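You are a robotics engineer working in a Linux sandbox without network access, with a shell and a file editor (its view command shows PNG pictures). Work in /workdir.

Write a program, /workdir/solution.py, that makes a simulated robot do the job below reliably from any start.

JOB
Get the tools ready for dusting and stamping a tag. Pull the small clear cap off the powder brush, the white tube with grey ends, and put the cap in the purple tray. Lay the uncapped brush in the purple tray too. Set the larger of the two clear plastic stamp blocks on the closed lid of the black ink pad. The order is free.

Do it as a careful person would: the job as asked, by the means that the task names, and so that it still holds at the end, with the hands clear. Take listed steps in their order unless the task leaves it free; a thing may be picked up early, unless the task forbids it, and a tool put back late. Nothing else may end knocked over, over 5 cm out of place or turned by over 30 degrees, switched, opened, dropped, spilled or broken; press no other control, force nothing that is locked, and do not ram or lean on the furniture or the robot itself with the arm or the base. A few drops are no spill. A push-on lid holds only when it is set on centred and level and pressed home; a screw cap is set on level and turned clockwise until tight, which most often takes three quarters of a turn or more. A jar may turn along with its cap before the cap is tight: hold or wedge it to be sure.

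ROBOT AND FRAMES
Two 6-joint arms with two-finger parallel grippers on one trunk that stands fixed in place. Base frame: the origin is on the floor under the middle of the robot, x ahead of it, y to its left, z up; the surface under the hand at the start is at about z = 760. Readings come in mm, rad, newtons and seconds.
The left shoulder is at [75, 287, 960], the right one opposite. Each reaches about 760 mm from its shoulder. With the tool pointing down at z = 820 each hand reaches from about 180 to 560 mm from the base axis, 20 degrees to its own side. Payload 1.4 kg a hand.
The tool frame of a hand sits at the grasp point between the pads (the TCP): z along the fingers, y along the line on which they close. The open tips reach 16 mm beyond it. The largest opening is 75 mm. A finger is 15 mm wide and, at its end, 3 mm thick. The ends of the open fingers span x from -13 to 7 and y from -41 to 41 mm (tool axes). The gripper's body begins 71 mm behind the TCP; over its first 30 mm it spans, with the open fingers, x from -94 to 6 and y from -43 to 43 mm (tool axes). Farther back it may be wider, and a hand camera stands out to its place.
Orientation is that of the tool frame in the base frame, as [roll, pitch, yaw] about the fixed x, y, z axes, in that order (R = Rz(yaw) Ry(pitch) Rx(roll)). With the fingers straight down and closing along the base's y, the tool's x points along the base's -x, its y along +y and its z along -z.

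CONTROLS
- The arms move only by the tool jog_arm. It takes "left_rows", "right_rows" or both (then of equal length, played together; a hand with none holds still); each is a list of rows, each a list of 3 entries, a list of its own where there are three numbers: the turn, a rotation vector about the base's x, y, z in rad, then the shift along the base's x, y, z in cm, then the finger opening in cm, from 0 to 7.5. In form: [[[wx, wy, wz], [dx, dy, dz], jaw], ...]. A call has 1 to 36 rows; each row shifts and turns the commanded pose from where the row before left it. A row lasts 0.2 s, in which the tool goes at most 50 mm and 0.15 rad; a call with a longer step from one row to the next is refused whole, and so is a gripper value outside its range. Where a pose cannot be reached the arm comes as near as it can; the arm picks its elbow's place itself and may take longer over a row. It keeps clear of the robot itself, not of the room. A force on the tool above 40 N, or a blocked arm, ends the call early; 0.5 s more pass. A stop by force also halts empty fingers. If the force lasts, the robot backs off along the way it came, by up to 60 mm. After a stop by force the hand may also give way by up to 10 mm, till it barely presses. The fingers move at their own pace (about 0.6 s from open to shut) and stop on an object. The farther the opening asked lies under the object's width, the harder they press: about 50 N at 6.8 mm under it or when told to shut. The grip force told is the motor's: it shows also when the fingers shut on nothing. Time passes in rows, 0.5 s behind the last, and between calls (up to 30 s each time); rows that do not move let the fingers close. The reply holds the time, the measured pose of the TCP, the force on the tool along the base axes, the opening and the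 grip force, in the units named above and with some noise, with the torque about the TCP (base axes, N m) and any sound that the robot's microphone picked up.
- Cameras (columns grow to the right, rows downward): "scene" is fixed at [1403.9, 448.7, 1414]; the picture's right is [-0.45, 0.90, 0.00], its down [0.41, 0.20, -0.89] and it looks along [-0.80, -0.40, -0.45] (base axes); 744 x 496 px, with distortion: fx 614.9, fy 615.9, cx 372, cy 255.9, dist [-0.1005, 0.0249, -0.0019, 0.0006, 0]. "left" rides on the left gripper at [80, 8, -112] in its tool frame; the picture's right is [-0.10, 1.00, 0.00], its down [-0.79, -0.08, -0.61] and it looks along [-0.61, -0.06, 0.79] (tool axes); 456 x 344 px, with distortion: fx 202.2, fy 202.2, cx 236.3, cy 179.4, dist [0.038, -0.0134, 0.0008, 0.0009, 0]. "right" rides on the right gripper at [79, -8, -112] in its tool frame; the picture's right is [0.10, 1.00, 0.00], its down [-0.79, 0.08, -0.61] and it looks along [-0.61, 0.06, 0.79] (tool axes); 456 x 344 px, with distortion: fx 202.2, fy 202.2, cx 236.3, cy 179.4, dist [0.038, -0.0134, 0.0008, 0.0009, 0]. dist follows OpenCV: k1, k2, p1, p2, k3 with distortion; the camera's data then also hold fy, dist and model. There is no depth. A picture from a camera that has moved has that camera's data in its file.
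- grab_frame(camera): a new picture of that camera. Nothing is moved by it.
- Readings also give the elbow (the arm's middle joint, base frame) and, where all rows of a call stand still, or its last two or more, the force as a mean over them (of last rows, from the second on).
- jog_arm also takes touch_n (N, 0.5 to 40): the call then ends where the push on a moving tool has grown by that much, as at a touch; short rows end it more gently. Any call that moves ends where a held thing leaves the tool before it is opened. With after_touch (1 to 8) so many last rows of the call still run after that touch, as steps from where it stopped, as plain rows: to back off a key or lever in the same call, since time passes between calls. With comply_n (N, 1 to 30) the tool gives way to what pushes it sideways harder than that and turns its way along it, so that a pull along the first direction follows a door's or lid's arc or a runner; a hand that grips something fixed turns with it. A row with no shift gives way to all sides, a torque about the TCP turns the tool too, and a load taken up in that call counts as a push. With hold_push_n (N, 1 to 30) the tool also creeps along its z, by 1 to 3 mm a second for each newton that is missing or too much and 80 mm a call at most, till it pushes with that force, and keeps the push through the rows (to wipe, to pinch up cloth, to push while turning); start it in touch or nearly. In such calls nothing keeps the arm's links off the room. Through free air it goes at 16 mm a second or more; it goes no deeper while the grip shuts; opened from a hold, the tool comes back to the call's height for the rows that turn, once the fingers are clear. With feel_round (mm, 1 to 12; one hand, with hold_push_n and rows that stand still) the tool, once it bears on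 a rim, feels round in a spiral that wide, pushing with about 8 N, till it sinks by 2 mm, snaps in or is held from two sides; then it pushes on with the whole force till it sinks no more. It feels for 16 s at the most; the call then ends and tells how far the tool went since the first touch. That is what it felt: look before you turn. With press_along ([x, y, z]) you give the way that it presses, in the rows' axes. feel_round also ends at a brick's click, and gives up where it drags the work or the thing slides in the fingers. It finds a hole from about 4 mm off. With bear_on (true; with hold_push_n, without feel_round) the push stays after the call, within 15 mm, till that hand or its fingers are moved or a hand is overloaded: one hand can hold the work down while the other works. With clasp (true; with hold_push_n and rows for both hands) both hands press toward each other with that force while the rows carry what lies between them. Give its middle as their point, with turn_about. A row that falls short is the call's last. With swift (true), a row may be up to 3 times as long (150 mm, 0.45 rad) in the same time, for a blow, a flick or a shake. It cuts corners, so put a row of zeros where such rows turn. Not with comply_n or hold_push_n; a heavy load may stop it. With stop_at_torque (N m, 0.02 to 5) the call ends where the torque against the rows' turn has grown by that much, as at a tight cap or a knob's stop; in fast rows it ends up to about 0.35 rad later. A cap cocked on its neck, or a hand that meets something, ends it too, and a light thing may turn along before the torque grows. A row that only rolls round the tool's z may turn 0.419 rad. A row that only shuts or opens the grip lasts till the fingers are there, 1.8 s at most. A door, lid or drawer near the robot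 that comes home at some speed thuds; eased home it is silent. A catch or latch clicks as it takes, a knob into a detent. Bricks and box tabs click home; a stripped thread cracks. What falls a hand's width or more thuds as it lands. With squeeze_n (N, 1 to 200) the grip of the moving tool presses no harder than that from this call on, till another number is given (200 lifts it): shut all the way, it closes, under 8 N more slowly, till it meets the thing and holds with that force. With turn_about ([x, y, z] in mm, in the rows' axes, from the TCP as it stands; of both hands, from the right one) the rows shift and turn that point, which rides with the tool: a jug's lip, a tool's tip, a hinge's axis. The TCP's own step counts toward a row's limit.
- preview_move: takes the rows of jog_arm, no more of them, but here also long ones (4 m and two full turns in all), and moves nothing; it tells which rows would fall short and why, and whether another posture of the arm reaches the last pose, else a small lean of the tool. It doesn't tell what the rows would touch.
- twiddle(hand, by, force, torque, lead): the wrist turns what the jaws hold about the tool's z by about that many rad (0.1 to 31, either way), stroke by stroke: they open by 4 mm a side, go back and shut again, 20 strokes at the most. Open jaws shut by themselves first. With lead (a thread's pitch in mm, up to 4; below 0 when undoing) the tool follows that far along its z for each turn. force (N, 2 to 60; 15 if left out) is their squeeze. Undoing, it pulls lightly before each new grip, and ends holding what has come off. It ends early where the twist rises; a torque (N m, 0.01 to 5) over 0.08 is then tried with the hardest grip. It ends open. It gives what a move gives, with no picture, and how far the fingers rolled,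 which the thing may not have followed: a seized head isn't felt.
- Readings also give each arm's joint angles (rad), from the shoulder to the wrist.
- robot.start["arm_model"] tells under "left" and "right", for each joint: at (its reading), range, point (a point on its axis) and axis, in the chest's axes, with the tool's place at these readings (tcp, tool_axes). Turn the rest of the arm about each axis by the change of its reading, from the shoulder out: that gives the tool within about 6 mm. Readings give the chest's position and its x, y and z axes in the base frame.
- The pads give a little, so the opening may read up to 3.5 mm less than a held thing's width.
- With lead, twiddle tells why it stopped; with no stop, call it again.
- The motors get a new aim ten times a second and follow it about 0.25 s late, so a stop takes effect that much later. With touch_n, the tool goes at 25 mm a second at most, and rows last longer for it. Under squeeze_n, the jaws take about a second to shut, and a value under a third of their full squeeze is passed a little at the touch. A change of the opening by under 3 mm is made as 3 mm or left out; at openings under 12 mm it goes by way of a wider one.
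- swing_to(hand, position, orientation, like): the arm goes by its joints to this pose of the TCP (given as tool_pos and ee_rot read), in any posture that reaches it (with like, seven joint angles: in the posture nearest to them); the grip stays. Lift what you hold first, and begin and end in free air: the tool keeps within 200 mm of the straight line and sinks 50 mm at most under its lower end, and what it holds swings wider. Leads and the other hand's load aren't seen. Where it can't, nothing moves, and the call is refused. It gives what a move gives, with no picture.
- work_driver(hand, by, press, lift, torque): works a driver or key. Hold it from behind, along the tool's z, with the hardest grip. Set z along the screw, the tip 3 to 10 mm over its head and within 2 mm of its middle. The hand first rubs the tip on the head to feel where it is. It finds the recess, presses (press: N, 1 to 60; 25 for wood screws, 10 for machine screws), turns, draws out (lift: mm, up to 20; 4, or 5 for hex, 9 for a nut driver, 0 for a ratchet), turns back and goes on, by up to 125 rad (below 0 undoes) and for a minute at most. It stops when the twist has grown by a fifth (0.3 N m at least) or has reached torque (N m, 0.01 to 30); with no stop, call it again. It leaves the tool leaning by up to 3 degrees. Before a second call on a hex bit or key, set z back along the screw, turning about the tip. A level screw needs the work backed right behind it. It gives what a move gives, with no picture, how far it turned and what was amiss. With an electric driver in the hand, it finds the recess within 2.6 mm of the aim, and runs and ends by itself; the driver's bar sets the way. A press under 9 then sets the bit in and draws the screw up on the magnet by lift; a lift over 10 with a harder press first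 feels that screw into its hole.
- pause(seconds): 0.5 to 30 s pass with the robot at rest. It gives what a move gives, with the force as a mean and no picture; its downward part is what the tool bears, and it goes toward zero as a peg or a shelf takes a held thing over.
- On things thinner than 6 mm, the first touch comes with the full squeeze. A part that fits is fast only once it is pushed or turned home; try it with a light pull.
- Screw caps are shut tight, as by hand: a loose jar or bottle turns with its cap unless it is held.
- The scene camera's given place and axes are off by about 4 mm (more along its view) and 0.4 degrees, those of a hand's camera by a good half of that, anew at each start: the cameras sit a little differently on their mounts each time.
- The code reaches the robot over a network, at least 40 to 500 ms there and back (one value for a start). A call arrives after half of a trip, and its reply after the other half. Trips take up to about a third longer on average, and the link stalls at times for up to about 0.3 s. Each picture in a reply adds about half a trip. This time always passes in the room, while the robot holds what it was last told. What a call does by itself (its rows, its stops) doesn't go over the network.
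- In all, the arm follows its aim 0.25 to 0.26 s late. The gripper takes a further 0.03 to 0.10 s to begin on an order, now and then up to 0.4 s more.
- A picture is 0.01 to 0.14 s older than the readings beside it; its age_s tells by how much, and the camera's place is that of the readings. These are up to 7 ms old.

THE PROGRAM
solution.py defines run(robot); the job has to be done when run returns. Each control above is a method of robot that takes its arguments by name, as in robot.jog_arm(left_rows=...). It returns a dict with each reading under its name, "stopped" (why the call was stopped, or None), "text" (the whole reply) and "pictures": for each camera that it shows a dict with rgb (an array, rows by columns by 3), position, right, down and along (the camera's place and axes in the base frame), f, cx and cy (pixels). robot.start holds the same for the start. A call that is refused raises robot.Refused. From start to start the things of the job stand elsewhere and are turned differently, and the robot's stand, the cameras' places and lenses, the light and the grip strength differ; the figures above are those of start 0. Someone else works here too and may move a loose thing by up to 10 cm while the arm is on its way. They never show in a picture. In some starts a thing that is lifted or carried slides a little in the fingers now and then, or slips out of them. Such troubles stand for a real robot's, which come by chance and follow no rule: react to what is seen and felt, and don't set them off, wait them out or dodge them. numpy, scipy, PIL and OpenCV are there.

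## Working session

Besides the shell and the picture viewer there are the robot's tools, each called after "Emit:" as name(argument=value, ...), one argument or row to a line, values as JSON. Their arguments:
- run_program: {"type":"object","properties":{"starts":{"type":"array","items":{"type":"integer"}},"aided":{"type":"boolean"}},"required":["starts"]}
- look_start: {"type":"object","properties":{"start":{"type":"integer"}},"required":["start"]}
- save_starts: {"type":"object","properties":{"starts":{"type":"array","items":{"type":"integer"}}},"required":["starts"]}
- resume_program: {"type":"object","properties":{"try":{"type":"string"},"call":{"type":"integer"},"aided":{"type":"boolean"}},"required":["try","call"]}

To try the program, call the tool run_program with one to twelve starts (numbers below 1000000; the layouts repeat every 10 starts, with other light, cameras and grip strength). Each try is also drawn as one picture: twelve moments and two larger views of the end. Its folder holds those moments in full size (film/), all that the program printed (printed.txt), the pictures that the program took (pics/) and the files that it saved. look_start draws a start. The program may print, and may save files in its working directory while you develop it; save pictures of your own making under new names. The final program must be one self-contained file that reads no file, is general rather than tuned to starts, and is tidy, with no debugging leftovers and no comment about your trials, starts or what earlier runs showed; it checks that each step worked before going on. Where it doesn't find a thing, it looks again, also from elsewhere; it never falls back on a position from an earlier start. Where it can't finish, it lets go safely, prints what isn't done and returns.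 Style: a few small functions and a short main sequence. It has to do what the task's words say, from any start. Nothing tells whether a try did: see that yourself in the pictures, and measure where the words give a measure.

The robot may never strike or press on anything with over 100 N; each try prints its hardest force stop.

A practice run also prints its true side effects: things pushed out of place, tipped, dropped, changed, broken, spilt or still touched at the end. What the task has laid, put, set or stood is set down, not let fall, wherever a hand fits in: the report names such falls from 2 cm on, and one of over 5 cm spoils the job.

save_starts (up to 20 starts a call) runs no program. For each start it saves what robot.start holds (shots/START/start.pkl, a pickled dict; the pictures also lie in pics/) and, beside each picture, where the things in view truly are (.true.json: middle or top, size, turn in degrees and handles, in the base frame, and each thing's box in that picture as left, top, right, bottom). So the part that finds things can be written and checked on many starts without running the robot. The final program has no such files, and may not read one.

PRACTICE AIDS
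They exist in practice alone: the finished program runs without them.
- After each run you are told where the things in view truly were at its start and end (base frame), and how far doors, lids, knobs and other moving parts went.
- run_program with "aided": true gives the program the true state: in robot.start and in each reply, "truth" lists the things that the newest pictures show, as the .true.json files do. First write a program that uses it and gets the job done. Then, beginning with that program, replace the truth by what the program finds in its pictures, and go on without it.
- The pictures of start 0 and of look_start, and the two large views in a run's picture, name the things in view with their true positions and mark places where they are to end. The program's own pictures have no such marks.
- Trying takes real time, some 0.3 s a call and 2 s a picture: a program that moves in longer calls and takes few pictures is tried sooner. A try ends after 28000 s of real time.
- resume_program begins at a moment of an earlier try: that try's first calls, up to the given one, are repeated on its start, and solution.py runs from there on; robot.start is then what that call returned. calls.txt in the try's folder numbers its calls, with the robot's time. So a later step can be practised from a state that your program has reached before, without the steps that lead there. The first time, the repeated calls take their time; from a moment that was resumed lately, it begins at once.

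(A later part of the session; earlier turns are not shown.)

```bash
cd /workdir && ls && cat build.sh && wc -l src/*.py && cat src/d_job.py
```

```text
__pycache__
build.sh
pics
runs
shots
solution.py
src
src_v1
src_v2
src_v3
src_v4
src_v5
start0
tmp
#!/bin/sh
cd /workdir; cat src/a_geo.py src/b_vis.py src/c_arm.py src/d_job.py > solution.py
[ "$1" = final ] || cat src/z_dev.py >> solution.py
python -m py_compile solution.py
   75 src/a_geo.py
  368 src/b_vis.py
  160 src/c_arm.py
  442 src/d_job.py
   69 src/z_dev.py
 1114 total


# ---------------------------------------------------------------- planning

def resting(thing, pose):
    """The pose levelled and set on the table."""
    return frame([*pose[:2, 3], TABLE + thing.height], bearing(pose[:3, 0]) * Z)


def along_sight(pose, eye, rise):
    """The pose slid toward an eye until it has risen by so much."""
    sight = eye - pose[:3, 3]
    return nudged(pose, sight * rise / sight[2])


def unrolled(pose, across):
    """The same axis of a round thing, with its y as near to a direction as can be."""
    return pose @ frame(turn=np.arctan2(across @ pose[:3, 2], across @ pose[:3, 1]) * X)


def alike(thing, poses):
    """All the poses in which a thing would look and lie the same."""
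    return spun(spun(poses, Z, range(0, 360, thing.period)), X, thing.rolls)


def lying(thing, place, degrees):
    """The poses of a thing at rest on a place, turned by these angles."""
    return [pose @ frame(thing.height * Z, thing.tilt * Y) for pose in spun([place], Z, degrees)]


def pinch(point, pitch, flip=0):
    """A grasp from above in a thing's frame: the point lies between the finger ends; pitch lowers the camera."""
    return frame(point, flip * DEG * Z) @ frame(turn=pitch * DEG * Y) @ DOWN @ frame((2, 0, -11))


BEYOND_REACH, CHEST_FRONT, CHEST_TOP = 100, 165, 850
HAND_CAMERA = np.array([73, 0, -112])
HAND_CORNERS = np.array([HAND_CAMERA, (-75, 42, -59), (-75, -42, -59), (-10, 42, -29), (-10, -42, -29)])
GRASPS = {STAMP: [pinch((0, 0, pitch / 10), pitch) for pitch in (0, 10, 20, 30)],
          BRUSH: [pinch((-12, 0, -4), pitch, flip) for flip in (0, 180) for pitch in range(0, 36, 7)],
          CAP: [pinch((0, 0, pitch / 10 - 7), pitch) for pitch in (0, 15, 30)]}
LOOKOUTS = [pinch((0, 0, 150), 5), pinch((70, 0, 130), 30), pinch((160, 0, 140), 45)]
CAP_ON_BRUSH, CAP_PULL = frame(51.6 * X, 90 * DEG * Y), pinch((0, 0, 4), 30)


def crowding(tool):
    """From 0 to 1, how near the hand comes to the robot's chest, or its camera to looking past it."""
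    x, _, z = apply(tool, HAND_CORNERS).T
    gap = np.hypot(np.maximum(x - CHEST_FRONT, 0), np.maximum(z - CHEST_TOP, 0)).min()
    return max(ramp(gap, 60, 25), ramp(x[0] - CHEST_FRONT, 25, -15))


def effort(hand, tool):
    """The cost of a tool pose: strain, crowding, lean, and the turn to get there."""
    strain = max(hand.strain(tool), hand.strain(raised(tool, 70)))
    lean, turn = 4 * tool[2, 1] ** 2 + 0.5 * tool[2, 0] ** 2, norm(difference(hand.pose, tool)[1])
    barred = any(apart(tool, pose) < 100 and norm(difference(tool, pose)[1]) < 12 * DEG for pose in hand.barred)
    return 2 * strain ** 2 + 4 * crowding(tool) ** 2 + lean + 0.02 * turn + BEYOND_REACH * (barred or strain > 0.97)


def easiest(hand, poses, grasp):
    """The least effort with which a hand can have this grasp on a thing at one of the poses, and that tool pose."""
    return min(((effort(hand, pose @ grasp), pose @ grasp) for pose in poses), key=FIRST)


def planner(bench, hand, thing, grasps, targets):
    """A function of the thing's pose: the least effort to carry it to a target, and the tool pose that picks it up."""
    onward = [easiest(hand, alike(thing, targets), grasp)[0] for grasp in grasps]

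    def plan(pose):
        tools = [(twin @ grasp, later) for grasp, later in zip(grasps, onward) for twin in alike(thing, [pose])]
        return min(((effort(hand, tool) + bench.clash(thing, tool) + later, tool) for tool, later in tools), key=FIRST)
    return plan


def on_lid(pad):
    return lying(STAMP, pad @ frame(PAD.floor * Z), range(0, 45, 9))


def in_corners(tray):
    """The cap's poses in the tray; it may lean toward the robot, for reach."""
    corners = [tray @ frame((u, v, TRAY.floor + CAP.height)) for u in (-50, 50) for v in (-26, 26)]
    return [nudged(pose, turn=-lean * DEG * Y) for pose in spun(corners, Z, range(0, 180, 15)) for lean in (0, 8, 16)]


def along_tray(tray, cap):
    """The brush's poses in the tray, on the side away from the cap."""
    side = -1 if apply(inv(tray), cap[:3, 3])[1] > 0 else 1
    return lying(BRUSH, tray @ frame((0, 14 * side, TRAY.floor)), (0, 180))


# ---------------------------------------------------------------- the bench

class Bench:
    """The two hands, and where the things were last seen."""

    def __init__(self, robot):
        self.robot = robot
        self.hands = self.left, self.right = Hand(robot, "left"), Hand(robot, "right")
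        self.places, self.lost = {}, set()
        self.bare, self.chance = None, np.random.default_rng(0)

    def note(self, thing, pose):
        """Remember where a thing is, in that one of its like poses which is nearest to the last."""
        last = self.places.get(thing, pose)
        pose = max(spun([pose], Z, range(0, 360, thing.period)), key=lambda twin: twin[:3, 0] @ last[:3, 0])
        self.places[thing] = resting(thing, pose)
        self.lost.discard(thing)
        return pose

    def miss(self, thing, why):
        self.lost.add(thing)
        raise Setback(f"the {thing.name} is {why}")

    def near(self, thing, other):
        return {thing, other} <= self.places.keys() and apart(self.places[thing], self.places[other]) < 110

    def clash(self, thing, tool):
        """The cost of the open fingers coming down on or near the other things."""
        tips = apply(tool, np.outer([-1, 1], Y * thing.opening / 2) + 16 * Z)
        depths = [(np.array(other.room) / 2 - abs(apply(inv(pose), tips)[:, :2])).min(axis=1)
                  for other, pose in self.places.items() if other is not thing]
        return 3 * ramp(np.array(depths), 0, 30).sum()

    def overview(self):
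        return Picture(self.robot.grab_frame(camera="scene")["pictures"]["scene"])

    def survey(self):
        """Find the things, and the bare table, from afar."""
        picture = self.overview()
        bare = picture.white.copy()
        for thing in STAMP, PAD, BRUSH, TRAY:
            pose = search(picture, thing)
            if pose is not None:
                self.note(thing, pose)
                cover = np.concatenate([rounded_box(*thing.room, 20, z) for z in (-thing.height, thing.height)])
                cv2.fillConvexPoly(bare, cv2.convexHull(picture.project(apply(pose, cover)).astype(np.int32)), 1.0)
        self.bare = picture.sample(cv2.medianBlur(bare, 5), picture.project(GRID + TABLE * Z)) > 0.5

    def clear_spot(self, but):
        """A bare place on the table that is handy for both arms."""
        bare = self.bare.copy()
        for thing in self.places.keys() - {but}:
            x, y, _ = np.moveaxis(apply(inv(self.places[thing]), GRID + TABLE * Z), -1, 0)
            bare &= ~box(0, 0, *thing.room)(x, y)
        room = cv2.distanceTransform(bare.astype(np.uint8), cv2.DIST_L2, 5) * CELL
        reach = np.max([norm(GRID - hand.shoulder * [1, 1, 0], axis=2) for hand in self.hands], axis=0)
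        cramped = np.maximum(CHEST_FRONT + 170 - GRID[..., 0], 0)
        merit = np.minimum(room, 110) - 0.6 * np.maximum(reach - 500, 0) - cramped
        return frame(GRID[np.unravel_index(merit.argmax(), merit.shape)] + TABLE * Z)

    def look_at(self, hand, point):
        """Bring the hand's camera to bear on a point of the table; tells whether it could."""
        ways = spun([frame([*point[:2], TABLE])], Z, self.chance.uniform(0, 360, 24))
        cost, tool = min((easiest(hand, ways, view) for view in LOOKOUTS), key=FIRST)
        if cost < BEYOND_REACH:
            hand.travel(tool)
        return cost < BEYOND_REACH

    def views(self, hand, last):
        """Pictures of the table from one place after another: from afar, over the last place, then all around."""
        for each in self.hands:
            each.park()
        yield self.overview()
        points = [hand.shoulder + far * heading(-hand.sign * angle * DEG)
                  for far, angle in product((270, 410, 560), (5, 30, 55))]
        if last is not None:
            points = sorted(points + [last[:3, 3]], key=lambda point: norm(point - last[:3, 3]))
        yield from (hand.picture() for point in points if self.look_at(hand, point))

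    def locate(self, picture, thing, expected=None, slack=FROM_HAND):
        """Search a picture for a thing; the stamp may lie on the pad, and the cap is taken to lie on the table."""
        if thing is STAMP and picture.slack is FROM_HAND and self.near(STAMP, PAD):
            pad = search(picture, PAD, self.places[PAD])
            pose = None if pad is None else stamp_at_pad(picture, pad)
            if pose is not None:
                return pose
            if expected is not None and (abs(apply(inv(self.places[PAD]), expected[:3, 3])[:2]) < (60, 45)).all():
                expected = None
        pose = search(picture, thing, expected, slack)
        if thing is CAP and pose is not None:
            return along_sight(pose, picture.eye, TABLE + CAP.height - pose[2, 3])
        return pose

    def find(self, hand, thing):
        """Where the thing is. If it is lost, look for it; from afar only a new place is believed."""
        last = self.places.get(thing)
        if last is not None and thing not in self.lost:
            return last
        for picture in self.views(hand, last):
            pose = self.locate(picture, thing)
            if pose is not None and (picture.slack is FROM_HAND or last is None or apart(last, pose) > 25):
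                return resting(thing, self.note(thing, pose))
        self.miss(thing, "nowhere to be seen")

    def see(self, picture, thing, expected, slack=FROM_HAND):
        """The pose of a thing that a hand's picture should show."""
        pose = self.locate(picture, thing, expected, slack)
        if pose is None:
            self.miss(thing, "not where it was")
        return self.note(thing, pose)

    def approach(self, hand, thing, choose, heights):
        """Come down over a thing, looking again at each height; choose gives the tool pose for the thing's pose."""
        pose = self.find(hand, thing)
        for _ in range(2):
            hand.travel(raised(choose(pose), heights[0]))
            pose = self.see(hand.picture(), thing, pose)
            shift, turn = difference(hand.pose, raised(choose(pose), heights[0]))
            if norm(shift) < 30 and norm(turn) < 20 * DEG:
                break
        stance = inv(pose) @ choose(pose)
        for height in heights[1:]:
            hand.move(raised(pose @ stance, height), within=2.5)
            before, pose = pose, self.see(hand.picture(), thing, pose, SEEN_BEFORE)
            if apart(before, pose) > 20:
                raise Setback(f"the {thing.name} has moved")
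        if hand.strain(pose @ stance) >= 1:
            hand.refuse(pose @ stance)
        return pose, pose @ stance


# ---------------------------------------------------------------- handling

def check_grip(hand):
    """Make sure that the load is still held; for the brush, measure how it lies in the fingers now."""
    if not hand.holds():
        raise Setback(f"the {hand.load.name} has slipped away")
    if hand.load is BRUSH:
        seen = refit(hand.picture(), BRUSH, hand.pose @ hand.held, IN_HAND, 16)
        if seen.support > 0.45:
            hand.held = inv(hand.pose) @ seen.pose
        hand.held = unrolled(hand.held, Y * np.sign(hand.held[1, 1]))


def feel_for_cap(hand, tool, pose):
    """The cap is too faint to show its distance; the table's height tells where it is on the line of sight."""
    hand.touch_down(tool, 12)
    felt = along_sight(pose, apply(raised(tool, 25), HAND_CAMERA), hand.pose[2, 3] - tool[2, 3])
    hand.ease_off()
    hand.move(nudged(tool, difference(pose, felt)[0] + 3 * Z), within=2)
    return felt


def pick(bench, hand, thing, plan):
    """Come down on a thing by sight, grip it and lift it."""
    hand.open()
    pose, tool = bench.approach(hand, thing, lambda pose: plan(pose)[1], (75, 45, 25))
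    hand.jaw = thing.opening
    hand.move(nudged(tool, 22 * Z), within=1.5)
    if thing is CAP:
        pose = feel_for_cap(hand, tool, pose)
    else:
        hand.move(tool, step=8, within=2.5)
        if hand.pose[2, 3] > tool[2, 3] + 2:
            hand.ease_off()
    hand.grip(thing, pose)
    hand.held[1, 3] = 0
    hand.move(nudged(hand.pose, 45 * Z), step=12)
    check_grip(hand)


def put(bench, hand, tool, doubt):
    """Set the load down with the tool at about this pose, and draw back."""
    hand.move(nudged(tool, 18 * Z), within=2)
    hand.touch_down(tool, doubt)
    bench.note(hand.load, hand.pose @ hand.held)
    hand.ease_off()
    hand.open(hand.width + 14)
    hand.withdraw()


def put_aside(bench, hand, later=lambda pose: 0):
    """Lay the load on bare table, turned so that the later effort is least."""
    check_grip(hand)
    thing = hand.load
    stance = lambda pose: easiest(hand, alike(thing, [pose]), inv(hand.held))
    options = lying(thing, bench.clear_spot(thing), range(0, thing.period, 15))
    tool = stance(min(options, key=lambda pose: stance(pose)[0] + later(pose)))[1]
    hand.travel(raised(tool, 50))
    put(bench, hand, tool, 12)
    hand.park()


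def pick_anyhow(bench, thing):
    """Pick up a thing that lies badly, with the hand and the grasp that suit it best."""
    spots = lying(thing, bench.clear_spot(thing), range(0, thing.period, 30))
    options = [(hand, planner(bench, hand, thing, GRASPS[thing], spots)) for hand in bench.hands]
    hand, plan = min(options, key=lambda option: option[1](bench.places[thing])[0] + 10 * bool(option[0].load))
    if hand.load:
        put_aside(bench, hand)
    pick(bench, hand, thing, plan)


def fetch(bench, hand, thing, grasps, targets):
    """Get a thing into the hand, held so that it can be brought to one of the targets."""
    if hand.load is thing:
        return check_grip(hand)
    if hand.load:
        put_aside(bench, hand)
    plan = planner(bench, hand, thing, grasps, targets)
    other = bench.left if hand is bench.right else bench.right
    if other.load is not thing:
        other.park()
        if plan(bench.find(hand, thing))[0] >= BEYOND_REACH:
            pick_anyhow(bench, thing)
    for holder in bench.hands:
        if holder.load is thing:
            put_aside(bench, holder, lambda pose: plan(pose)[0])
    pick(bench, hand, thing, plan)


def lies_well(bench, hand, thing, ground):
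    """Whether the hand, from where it is, sees the thing well placed on or in its ground."""
    picture = hand.picture()
    base, pose = [bench.see(picture, each, bench.places[each]) for each in (ground, thing)]
    return (abs(apply(inv(base) @ pose, np.outer(thing.ends, X))) < ground.bounds).all()


def place(bench, hand, thing, ground, berths, heights):
    """Set a thing on or in its ground, at the handiest berth, unless it has come to lie there; check by sight."""
    if thing in bench.lost:
        point = bench.find(hand, thing)[:3, 3]
        if bench.near(thing, ground) and bench.look_at(hand, point) and lies_well(bench, hand, thing, ground):
            return
    fetch(bench, hand, thing, GRASPS[thing], berths(bench.find(hand, ground)))
    choose = lambda pose: easiest(hand, alike(thing, berths(pose)), inv(hand.held))[1]
    put(bench, hand, bench.approach(hand, ground, choose, heights)[1], 9)
    if not lies_well(bench, hand, thing, ground):
        bench.miss(thing, f"not well placed on the {ground.name}")


def at_cap(brush, back=0):
    """The tool pose that pinches the cap on the brush, or one some way back from it."""
    return brush @ CAP_ON_BRUSH @ CAP_PULL @ frame(-back * Z)


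def offer_brush(bench):
    """Hold the brush out to the left hand, cap up, over bare table; gives its pose."""
    left, right = bench.hands
    spot = bench.clear_spot(BRUSH) @ frame(90 * Z)
    poses = spun(spun([nudged(spot, far * X) for far in (0, 30, -30)], Z, range(80, 150, 5)), Y, [-45])
    fetch(bench, right, BRUSH, GRASPS[BRUSH][:1], poses)

    def cost(pose):
        pull = effort(left, at_cap(pose)) + effort(left, at_cap(pose, 80)) + 0.2 * left.joints(at_cap(pose))[0][4] ** 2
        return effort(right, pose @ inv(right.held)) + pull + apart(pose, spot) / 100

    brush = min(poses, key=cost)
    right.move(nudged(right.pose, 20 * Z))
    right.travel(brush @ inv(right.held))
    check_grip(right)
    return right.pose @ right.held


def pull_cap(hand, brush):
    """Close in on the offered brush by sight, pinch its cap, and pull along the axis."""
    across = brush[:3, 1]
    for spread, back in (50, 40), (16, 15), (10, 0), (6, 0):
        seen = refit(hand.picture(), OfferedBrush(), brush, IN_AIR, spread)
        if seen.support < 0.55:
            raise Setback(f"the {hand.side} hand does not see the brush")
        brush = unrolled(seen.pose, across)
        hand.move(at_cap(brush, back), within=1.5)
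    hand.grip(CAP, brush @ CAP_ON_BRUSH)
    hand.held = inv(CAP_PULL)
    hand.play([nudged(hand.command, far * brush[:3, 0]) for far in np.r_[3:25:3, 28:53:6]])
    check_grip(hand)


def regroup(bench):
    """Note what has left the fingers, and get the hands clear of the work."""
    for hand in bench.hands:
        if hand.load and not hand.holds():
            bench.note(hand.load, hand.pose @ hand.held)
            bench.lost.add(hand.load)
            hand.open(hand.width + 14)
        hand.withdraw()
        if not hand.load:
            hand.park()


# ---------------------------------------------------------------- the steps

def set_stamp(bench):
    place(bench, bench.right, STAMP, PAD, on_lid, (30, 20))


def uncap(bench):
    """The cap is off if it has popped, or if both hands have kept their hold through the pull."""
    brush, (left, right) = offer_brush(bench), bench.hands
    left.travel(nudged(at_cap(brush, 75), bench.chance.uniform(-8, 8, 3)))
    left.heard, width = "", right.width
    try:
        pull_cap(left, brush)
        if not right.holds() or abs(right.width - width) > 2:
            raise Setback("the brush has slipped")
    except Setback:
        if "pop" not in left.heard:
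            left.open()
            left.move(left.pose @ frame(-50 * Z))
            raise


def stow_cap(bench):
    place(bench, bench.left, CAP, TRAY, in_corners, (46, 32))


def stow_brush(bench):
    cap = bench.places.get(CAP, frame())
    place(bench, bench.left, BRUSH, TRAY, lambda tray: along_tray(tray, cap), (46, 32))


def free_hands(bench):
    for hand in bench.hands:
        if hand.load:
            put_aside(bench, hand)


def attempt(step, bench, aim, tries=6):
    """Take a step until it works; tells whether it did."""
    for _ in range(tries):
        try:
            regroup(bench)
            step(bench)
            return True
        except (Setback, bench.robot.Refused) as setback:
            print(f"Setback while trying to {aim}: {setback}")
    print(f"NOT DONE: {aim}")
    return False


def run(robot):
    bench = Bench(robot)
    attempt(Bench.survey, bench, "look over the table")
    attempt(set_stamp, bench, "set the large stamp on the ink pad")
    if attempt(uncap, bench, "pull the cap off the brush"):
        attempt(stow_cap, bench, "put the cap in the tray")
        attempt(stow_brush, bench, "lay the brush in the tray")
    else:
        print("NOT DONE: put the cap and the brush in the tray")
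    attempt(free_hands, bench, "let go and stand clear")
```

```bash
cd /workdir && cat src/a_geo.py src/b_vis.py
```

```text
"""Uncap the powder brush, lay cap and brush in the tray, and set the large stamp on the ink pad.

Lengths are in mm and poses are 4 x 4 matrices in the base frame. A hand's readings are off by
degrees, so a hand always works from the pose in which its own camera has just seen the thing.
"""
from collections import namedtuple
from itertools import product
from operator import itemgetter

import cv2
import numpy as np
from numpy.linalg import inv, norm
from scipy.optimize import least_squares
from scipy.spatial import ConvexHull
from scipy.spatial.transform import Rotation

TABLE = 760.0
X, Y, Z = np.eye(3)
DEG = np.pi / 180
FIRST = itemgetter(0)


class Setback(Exception):
    """A step did not work; it may be tried again."""


# ---------------------------------------------------------------- geometry

def frame(place=(0, 0, 0), turn=(0, 0, 0)):
    pose = np.eye(4)
    pose[:3, :3] = Rotation.from_rotvec(turn).as_matrix()
    pose[:3, 3] = place
    return pose


def apply(pose, points):
    return points @ pose[:3, :3].T + pose[:3, 3]


def nudged(pose, shift=(0, 0, 0), turn=(0, 0, 0)):
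    """The pose shifted along the base's axes and turned about its own origin."""
    result = frame(turn=turn) @ pose
    result[:3, 3] = pose[:3, 3] + shift
    return result


def spun(poses, axis, degrees):
    """Each of the poses turned about its own axis by each of the angles."""
    return [pose @ frame(turn=angle * DEG * axis) for pose in poses for angle in degrees]


def difference(start, end):
    """The shift and the turn that take one pose to another."""
    return end[:3, 3] - start[:3, 3], Rotation.from_matrix(end[:3, :3] @ start[:3, :3].T).as_rotvec()


def apart(one, other):
    return norm(one[:3, 3] - other[:3, 3])


def heading(angle):
    return np.stack([np.cos(angle), np.sin(angle), np.zeros_like(angle)], axis=-1)


def bearing(vector):
    return np.arctan2(vector[1], vector[0])


def unit(vectors):
    return vectors / norm(vectors, axis=-1, keepdims=True)


def ramp(value, low, high):
    return np.clip((value - low) / (high - low), 0, 1)


# ---------------------------------------------------------------- seeing

CELL = 2.5
GRID = np.stack(np.meshgrid(np.arange(130, 860, CELL), np.arange(-480, 480, CELL), [0.0]), axis=-1)[:, :, 0]

# Doubt about a pose: mm along and degrees about the base's x, y and z.
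FROM_AFAR, FROM_HAND, SEEN_BEFORE = (30, 30, 0.5, 0.5, 0.5, 15), (30, 30, 8, 3, 3, 15), (10, 10, 3, 1.5, 1.5, 4)
IN_HAND, IN_AIR = (6, 6, 4, 4, 4, 4), (15, 15, 15, 4, 4, 4)
Sighting = namedtuple("Sighting", "pose support")
Edge = namedtuple("Edge", "points outward contrast weight")


def blurred(image, sigma):
    return cv2.GaussianBlur(image, (0, 0), sigma)


class Picture:
    """A camera's picture, as colour cues measured against the white of the table."""

    def __init__(self, data, sight=np.inf, slack=FROM_AFAR):
        self.data, self.sight, self.slack = data, sight, slack
        self.eye = np.asarray(data["position"], float)
        self.axes = np.array([data["right"], data["down"], data["along"]], float)
        rgb = blurred(data["rgb"].astype(np.float32), 0.7)
        top = self.sample(rgb, self.project(GRID + TABLE * Z)).reshape(-1, 3)
        pale = top.min(axis=1)
        self.rgb = rgb / np.median(top[pale >= np.percentile(pale[pale > 0], 85)], axis=0)
        self.shade, self.light = np.sqrt(self.rgb), self.rgb.mean(axis=2)
        self.log_light = np.log(self.light + 0.03)
        red, green, blue = np.log(self.rgb + 0.03).transpose(2, 0, 1)
        self.blue, tint = blue - green, (green + blue) / 2 - red
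        neutral = ramp(abs(self.blue), 0.09, 0.05)
        plain = neutral * ramp(self.light, 0.25, 0.35)
        self.dark = ramp(self.light, 0.45, 0.25)
        self.purple = ramp(self.blue, 0.1, 0.35) * ramp(self.blue, 0.9, 0.7) * ramp(red - green, -0.05, 0.03)
        self.white = plain * ramp(abs(tint), 0.07, 0.035)
        self.grey = neutral * ramp(tint, 0.02, 0.06) * ramp(tint, 0.22, 0.14) * ramp(self.light, 0.15, 0.25)
        self.find_clear_plastic(tint, cv2.erode(plain * ramp(abs(tint), 0.12, 0.08), np.ones((3, 3))))

    def find_clear_plastic(self, tint, table):
        """The stamp's glass tints the table and is pale on black; the cap's film streaks it and washes out purple."""
        usual = cv2.blur(tint * table, (41, 41)) / (cv2.blur(table, (41, 41)) + 1e-3)
        self.glass = np.clip((tint - usual) / 0.03, -1, 1.5) * table
        gloss = cv2.morphologyEx(self.light, cv2.MORPH_OPEN, np.ones((13, 13)))
        black = cv2.erode(np.float32(gloss < 0.3), np.ones((5, 5)))
        self.pale = ramp(self.light - gloss, 0.02, 0.1) * black
        detail = blurred(abs(self.log_light - blurred(self.log_light, 2)), 1.5)
        streaks = ramp(detail - np.median(detail[table > 0.5]), 0.002, 0.012) * table
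        around = cv2.morphologyEx(blurred(self.blue, 1.5), cv2.MORPH_CLOSE, np.ones((49, 49)))
        self.film = np.where(around > 0.25, ramp(around - self.blue, 0.06, 0.16), streaks)
        self.white_or_black, self.white_or_purple = np.maximum(table, black), np.maximum(table, around > 0.25)

    def project(self, points):
        """Pixels of base-frame points; what lies far outside the view lands outside the picture."""
        d = self.data
        k1, k2, p1, p2, k3 = d["dist"]
        x, y, depth = np.moveaxis((points - self.eye) @ self.axes.T, -1, 0)
        x, y = x / np.maximum(depth, 1), y / np.maximum(depth, 1)
        r = np.minimum(x * x + y * y, 2.5)
        gain = 1 + k1 * r + k2 * r ** 2 + k3 * r ** 3
        dx, dy = 2 * p1 * x * y + p2 * (r + 2 * x * x), p1 * (r + 2 * y * y) + 2 * p2 * x * y
        near = r < 2.5
        return np.stack([d["cx"] + d["f"] * (x * gain + dx * near), d["cy"] + d["fy"] * (y * gain + dy * near)], -1)

    @staticmethod
    def sample(image, pixels):
        return cv2.remap(image, np.clip(pixels, -9, 9999).astype(np.float32), None, cv2.INTER_LINEAR)

    def shows(self, pixels):
        rows, columns = self.light.shape
        return ((pixels > 3) & (pixels < [columns - 4, rows - 4])).all(axis=-1)


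def rounded_box(length, width, radius, z):
    corners = heading(np.linspace(0, 90 * DEG, 5)) * radius + [length / 2 - radius, width / 2 - radius, z]
    return np.concatenate([corners * [i, j, 1] for i in (1, -1) for j in (1, -1)])


def ring(along, radius, count=32):
    return heading(np.arange(count) * 2 * np.pi / count)[:, [2, 0, 1]] * radius + along * X


def silhouette(cloud, eye):
    """Points on a convex body's outline as seen from the eye, and the outward directions there."""
    view = unit(cloud.mean(axis=0) - eye)
    sideways = np.linalg.svd(view[None])[2][1:]
    corners = cloud[ConvexHull((cloud - eye) @ sideways.T / ((cloud - eye) @ view)[:, None]).vertices]
    sides = np.roll(corners, -1, axis=0) - corners
    ends = np.r_[0, np.cumsum(norm(np.cross(sides, view), axis=1))]
    index, share = np.divmod(np.interp(np.arange(1, ends[-1], 3.0), ends, np.arange(len(ends))), 1)
    index = index.astype(int)
    points = corners[index] + share[:, None] * sides[index]
    outward = unit(np.cross(sides[index], points - eye))
    return points, outward * np.sign(np.sum(outward * (points - cloud.mean(axis=0)), axis=1))[:, None]


def box(u, v, length, width):
    return lambda x, y: (abs(x - u) <= length / 2) & (abs(y - v) <= width / 2)


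def arc(radius, width, middle=0.0, span=360.0):
    return lambda x, y: (abs(np.hypot(x, y) - radius) <= width / 2) & \
        (np.cos(np.arctan2(y, x) - middle * DEG) >= np.cos(span / 2 * DEG))


class Thing:
    """Its likeness finds it in a view from above, its edges are then fitted, and its colours must agree.

    height: of its middle over the table; period, rolls: turns about z and x after which it looks the same;
    room: what it needs on the table; proof: asked of a sighting; give: scales the doubt in a fit.
    It is well placed when its ends, along its x, are within the bounds of what it rests on.
    """
    period, rolls, proof, give, tilt, ends = 180, [0], 0.5, 1, 0, [0]

    def colours(self, picture, pose):
        return 1


class Pad(Thing):
    name, height, room = "ink pad", 8.5, (125, 95)
    floor, bounds = 8.5, (28, 16, 25)
    cloud = np.r_[rounded_box(94, 65, 3, 8), rounded_box(92, 63, 3, -8.5)]

    def likeness(self, mean):
        flanks = [box(0, 58, 70, 12), box(0, -58, 70, 12), box(70, 0, 12, 45), box(-70, 0, 12, 45)]
        bright = np.sort([1 - mean("dark", flank) for flank in flanks], axis=0)
        return ramp(mean("dark", box(0, 0, 90, 60)), 0.4, 1) * bright[1] * (0.5 + 0.5 * bright[0]) \
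            * ramp(mean("white", arc(80, 16)), 0.1, 0.5)

    def edges(self, eye):
        return [Edge(*silhouette(self.cloud, eye), self.rim, 30)]

    def rim(self, picture, across):
        return (np.minimum(across(picture.light, 1.5), 0.8) - across(picture.light, -1.5)) / 0.3


class Tray(Thing):
    name, height, room, proof = "tray", 14.0, (190, 140), 0.38
    floor, bounds = -11.0, (78, 50, 20)
    cloud = np.r_[rounded_box(160, 110, 14, 6), rounded_box(144, 94, 8, -14)]

    def likeness(self, mean):
        halves = [mean("purple", box(u, 0, 78, 106)) for u in (-39, 39)]
        return np.minimum(*halves) * (1 - mean("purple", box(0, 0, 260, 200)))

    def edges(self, eye):
        return [Edge(*silhouette(self.cloud, eye), self.rim, 30)]

    def rim(self, picture, across):
        blue = picture.rgb[..., 2] - picture.rgb[..., 1]
        inside = across(picture.purple, -2.5) - across(picture.purple, 3.5)
        return (across(blue, -1.5) - across(blue, 1.5)) / 0.1 * ramp(inside, 0, 0.5)


class Stamp(Thing):
    """Its wall has eight scallops; its y runs through two of the hollows."""
    name, height, period, room, radius = "large stamp", 6.5, 45, (90, 90), 31.2
    opening, squeeze, widths = 75, 25, (54, 68)

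    def likeness(self, mean):
        outside = mean("glass", arc(48, 10))
        walls = np.sort([mean("glass", arc(31, 6, middle, 60)) - outside for middle in range(0, 360, 60)], axis=0)
        hollow = ramp(walls.mean(axis=0) + outside - mean("glass", arc(0, 36)), -0.05, 0.1)
        return np.sqrt(ramp(walls[1:4].mean(axis=0), 0, 1)) * hollow * ramp(mean("white", arc(0, 60)), 0.7, 0.95)

    def edges(self, eye):
        angles = np.arange(64) * 2 * np.pi / 64
        radii = self.radius - 1.5 * np.cos(8 * angles)
        return [Edge(heading(angles) * radii[:, None], heading(angles), self.wall, 30)]

    def wall(self, picture, across):
        mean = lambda offsets: np.mean([across(picture.glass + picture.pale, offset) for offset in offsets], axis=0)
        return 2.5 * (mean((-1.5, 0, 1.5)) - mean((-5, 5)))


class Brush(Thing):
    """Its x runs from the grey base to the bristles."""
    name, height, period, room, tilt, ends = "brush", 16.0, 360, (170, 65), 4 * DEG, [-60, 50]
    rolls, opening, squeeze, widths = range(-36, 37, 6), 58, 40, (24, 38)
    along, radius = (-65.5, -63, -58, -45, -30, -15, 0, 20, 36.5), (13, 16.5, 18.2, 18.2, 17.6, 16.6, 15.4, 13.6, 12.2)
    cloud = np.concatenate(list(map(ring, along, radius)))

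    def likeness(self, mean):
        base, neck = box(-56, 0, 14, 22), box(47, 0, 16, 12)
        rear, front = box(-34, 0, 14, 22), box(24, 0, 16, 12)
        flanks = sum(mean("log_light", box(-5, v, 60, 8), 0) for v in (-19, 19)) / 2
        step = lambda light, dark: ramp(mean("log_light", light, 8) - mean("log_light", dark, 8), 0.05, 0.5)
        return mean("grey", base, 8) * mean("white", box(-5, 0, 70, 16), 8) * step(rear, base) \
            * np.sqrt(step(front, neck) * ramp(mean("log_light", box(-5, 0, 60, 12), 8) - flanks, -0.1, 0.3))

    def edges(self, eye):
        points, outward = silhouette(self.cloud, eye)
        base, tube, side = points[:, 0] < -45, abs(points[:, 0] + 5) < 39, points @ np.cross(X, eye) > 0
        parts = (base, self.outline), (tube & side, self.flank), (tube & ~side, self.flank)
        edges = [Edge(points[part], outward[part], contrast, 8) for part, contrast in parts]
        for band in ring(-45, 17.9, 48), ring(36.5, 12.2, 48):
            facing = np.sum(unit(band * [0, 1, 1]) * unit(eye - band), axis=1)
            band = band[facing > facing.max() / 3]
            edges.append(Edge(band, unit(band * X), self.band, 8))
        return [edge for edge in edges if len(edge.points) > 2]

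    def colours(self, picture, pose):
        facing = unit(apply(inv(pose), picture.eye) * [0, 1, 1])

        def share(cue, start, end):
            along = np.linspace(start, end, 12)
            line = np.outer(along, X) + np.outer(np.interp(along, self.along, self.radius), facing)
            return picture.sample(cue, picture.project(apply(pose, line[None]))).mean()
        white, grey = share(picture.white, -40, 32), share(picture.grey, -62, -48)
        return 0.5 + 0.5 * ramp(white, 0.1, 0.4) * ramp(grey, 0.1, 0.3)

    def outline(self, picture, across):
        return norm(across(picture.shade, 1.5) - across(picture.shade, -1.5), axis=-1) / 0.12

    flank = outline

    def band(self, picture, across):
        return (across(picture.log_light, -1.5) - across(picture.log_light, 1.5)) / 0.25


class OfferedBrush(Brush):
    """The brush as the other hand sees it, in front of the dark fingers that hold it."""

    def flank(self, picture, across):
        return (across(picture.shade, -1.5) - across(picture.shade, 1.5)).mean(axis=-1) / 0.07


class Cap(Thing):
    """Its x runs along it as it lies; one that stands looks, and is taken, much the same."""
    name, height, room, proof, give = "cap", 11.0, (50, 50), 0.42, np.array([1, 1, 0.15, 0.3, 0.3, 2])
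    rolls, opening, squeeze, widths = range(-30, 31, 15), 50, 30, (16, 23)
    cloud = np.r_[ring(-13.5, 10.2), ring(13.5, 10.2)]

    def likeness(self, mean):
        flanks = np.minimum(*[mean("film", box(0, v, 24, 8)) for v in (-8, 8)])
        alone = ramp(mean("film", arc(30, 10)), 0.35, 0.05) * ramp(mean("white_or_purple", arc(0, 52)), 0.7, 0.95)
        return ramp(flanks * alone, 0.35, 0.95)

    def edges(self, eye):
        return [Edge(*silhouette(self.cloud, eye), self.outline, 8)]

    def outline(self, picture, across):
        step = across(picture.log_light, 1.2) - across(picture.log_light, -1.2)
        washed = across(picture.blue, 1.5) - across(picture.blue, -1.5)
        return np.max([step / 0.05, -step / 0.07, washed / 0.1], axis=0) * across(picture.film, -1.5)


PAD, TRAY, STAMP, BRUSH, CAP = Pad(), Tray(), Stamp(), Brush(), Cap()


def guesses(picture, thing, count=4):
    """Resting poses at which the table, seen from above, looks most like the thing."""
    x, y = np.meshgrid(*[np.arange(-52, 53) * CELL] * 2)
    views = {}

    def score(yaw):
        def mean(cue, region, rise=0):
            if (cue, rise) not in views:
                pixels = picture.project(GRID + (TABLE + thing.height + rise) * Z)
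                views[cue, rise] = picture.sample(getattr(picture, cue), pixels)
            kernel = region(x * np.cos(yaw) + y * np.sin(yaw), y * np.cos(yaw) - x * np.sin(yaw))
            return cv2.filter2D(views[cue, rise], -1, kernel / kernel.sum(), borderType=cv2.BORDER_CONSTANT)
        return thing.likeness(mean)

    yaws = np.arange(0, thing.period, 8 if thing is BRUSH else 15) * DEG
    scores = np.nan_to_num(list(map(score, yaws))) * (norm(GRID + TABLE * Z - picture.eye, axis=2) < picture.sight)
    for _ in range(count):
        turn, *cell = np.unravel_index(scores.argmax(), scores.shape)
        yield scores.max(), frame(GRID[tuple(cell)] + (TABLE + thing.height) * Z, yaws[turn] * Z)
        scores[:, norm(GRID - GRID[tuple(cell)], axis=2) < 20] = 0


def trace(picture, pose, edge, reach):
    """Where the picture shows a model edge: pixels, the directions across it, and how clear it is there."""
    pixels = picture.project(apply(pose, edge.points))
    normals = unit(picture.project(apply(pose, edge.points + edge.outward)) - pixels)
    steps = np.arange(-reach, reach, 0.25)
    line = lambda offset: pixels[:, None] + (steps[:, None] + offset) * normals[:, None]
    contrast = edge.contrast(picture, lambda image, offset: picture.sample(image, line(offset)))
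    best = np.argmax(contrast * np.exp(-0.5 * (steps / reach) ** 2), axis=1)
    found = pixels + steps[best, None] * normals
    return found, normals, ramp(contrast[np.arange(len(best)), best], 0.2, 1) * picture.shows(found)


def fit(picture, thing, guess, slack):
    """Fit the thing's edges to the picture from a guess with this doubt; support is the share that was found."""
    slack = np.array(slack) * [1, 1, 1, DEG, DEG, DEG] * thing.give
    pixels_per_mm = picture.data["f"] / norm(guess[:3, 3] - picture.eye)
    change = np.zeros(6)
    posed = lambda c: nudged(guess, c[:3] * slack[:3], c[3:] * slack[3:])
    for reach in np.maximum(np.array([12, 7, 4, 2.5, 2, 2]) * pixels_per_mm, 2.5):
        edges = thing.edges(apply(inv(posed(change)), picture.eye))
        found, normals, clear = map(np.concatenate, zip(*[trace(picture, posed(change), e, reach) for e in edges]))
        points = np.concatenate([edge.points for edge in edges])
        trust = clear * np.concatenate([np.full(len(e.points), np.sqrt(e.weight / len(e.points))) for e in edges])
        miss = lambda c: np.sum((picture.project(apply(posed(c), points)) - found) * normals, axis=1)
        cost = lambda c: np.r_[trust * np.arcsinh(miss(c) / (0.3 + reach / 8)), c]
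        change = least_squares(cost, change, max_nfev=12).x
    tally = np.c_[clear * (abs(miss(change)) < 1.2), np.where(picture.shows(found), 1, 0.3)]
    parts = np.split(tally, np.cumsum([len(edge.points) for edge in edges])[:-1])
    return Sighting(posed(change), np.mean([np.sqrt(np.divide(*part.sum(axis=0))) for part in parts]) ** 2)


def refit(picture, thing, guess, slack, spread):
    """Slide the thing's edges over the picture by up to spread mm, and fit it from the best places."""
    sight = unit(guess[:3, 3] - picture.eye)
    steps = np.arange(-spread, spread + 1, 2.0)
    shifts = (steps[:, None, None] * picture.axes[0] + steps[:, None] * picture.axes[1]).reshape(-1, 3)
    starts = []
    for farther, twist in product(steps[len(steps) // 2 % 5::5], (-6 * DEG, 0, 6 * DEG)):
        pose = nudged(guess, farther * sight, twist * sight)
        scores = 0
        for edge in thing.edges(apply(inv(pose), picture.eye)):
            rim = lambda offset: apply(pose, edge.points + offset * edge.outward)[::2]
            line = lambda offset: picture.project(shifts[:, None] + rim(offset))
            contrast = edge.contrast(picture, lambda image, offset: picture.sample(image, line(offset)))
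            scores += np.sqrt(np.clip(contrast, 0, 1).mean(axis=1))
        starts.append((scores.max(), nudged(pose, shifts[scores.argmax()])))
    starts.sort(key=FIRST, reverse=True)
    return max((fit(picture, thing, pose, slack) for _, pose in starts[:5]), key=lambda seen: seen.support)


def candidates(picture, thing):
    """Fits of the thing at the likeliest places in the picture, each with its merit."""
    found = []
    for likeness, guess in guesses(picture, thing):
        away = unit((guess[:3, 3] - picture.eye) * [1, 1, 0])
        for far in 0, -10, 10:
            seen = fit(picture, thing, nudged(guess, far * away), picture.slack)
            found.append((seen.support * np.sqrt(max(likeness, 0)), seen.pose))
    return found


def search(picture, thing, expected=None, slack=FROM_HAND):
    """The thing's pose in the picture, or None; less proof is asked where it is expected."""
    found = []
    if expected is not None:
        seen = fit(picture, thing, expected, slack)
        if seen.support > 0.75:
            return seen.pose
        for seen in seen, refit(picture, thing, expected, slack, 30):
            found.append((seen.support + (0.2 if apart(expected, seen.pose) < 6 else 0.1), seen.pose))
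    found += candidates(picture, thing)
    merit, pose = max(((merit * thing.colours(picture, pose), pose) for merit, pose in found), key=FIRST)
    return pose if merit > thing.proof else None


def stamp_at_pad(picture, pad):
    """The stamp's pose where it lies on the lid, leans on the pad or lies beside it, or None."""
    spots = np.array(list(product(range(-100, 101, 2), range(-86, 87, 2), [0])), float)
    beyond = spots - np.clip(spots, (-47, -32.5, 0), (47, 32.5, 0))
    gap = norm(beyond, axis=1, keepdims=True)
    slope = 2 * PAD.height / (gap + 29) * (gap > 0) * (gap < STAMP.radius)
    turns = np.cross(Z, beyond) * slope / np.maximum(gap, 1e-6)
    spots[:, 2:] = STAMP.height * np.cos(slope) + np.where(gap > 0, 28 * np.sin(slope) - PAD.height, PAD.height)
    axes = Rotation.from_rotvec(turns).as_matrix().transpose(0, 2, 1)

    def share(radius):
        pixels = picture.project(apply(pad, spots[:, None] + radius * heading(np.arange(0, 360, 6) * DEG) @ axes))
        wall = picture.sample(np.clip(picture.glass + picture.pale, 0, 1), pixels).sum(axis=1)
        return wall / np.maximum(picture.sample(picture.white_or_black, pixels).sum(axis=1), 40)

    scores = share(STAMP.radius) - (share(STAMP.radius - 8) + share(STAMP.radius + 7)) / 2
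    best = scores.argmax()
    starts = spun([pad @ frame(spots[best], turns[best])], Z, (0, 15, 30))
    seen = max((fit(picture, STAMP, pose, IN_HAND) for pose in starts), key=lambda seen: seen.support)
    return seen.pose if seen.support + scores[best] > 0.92 else None
```

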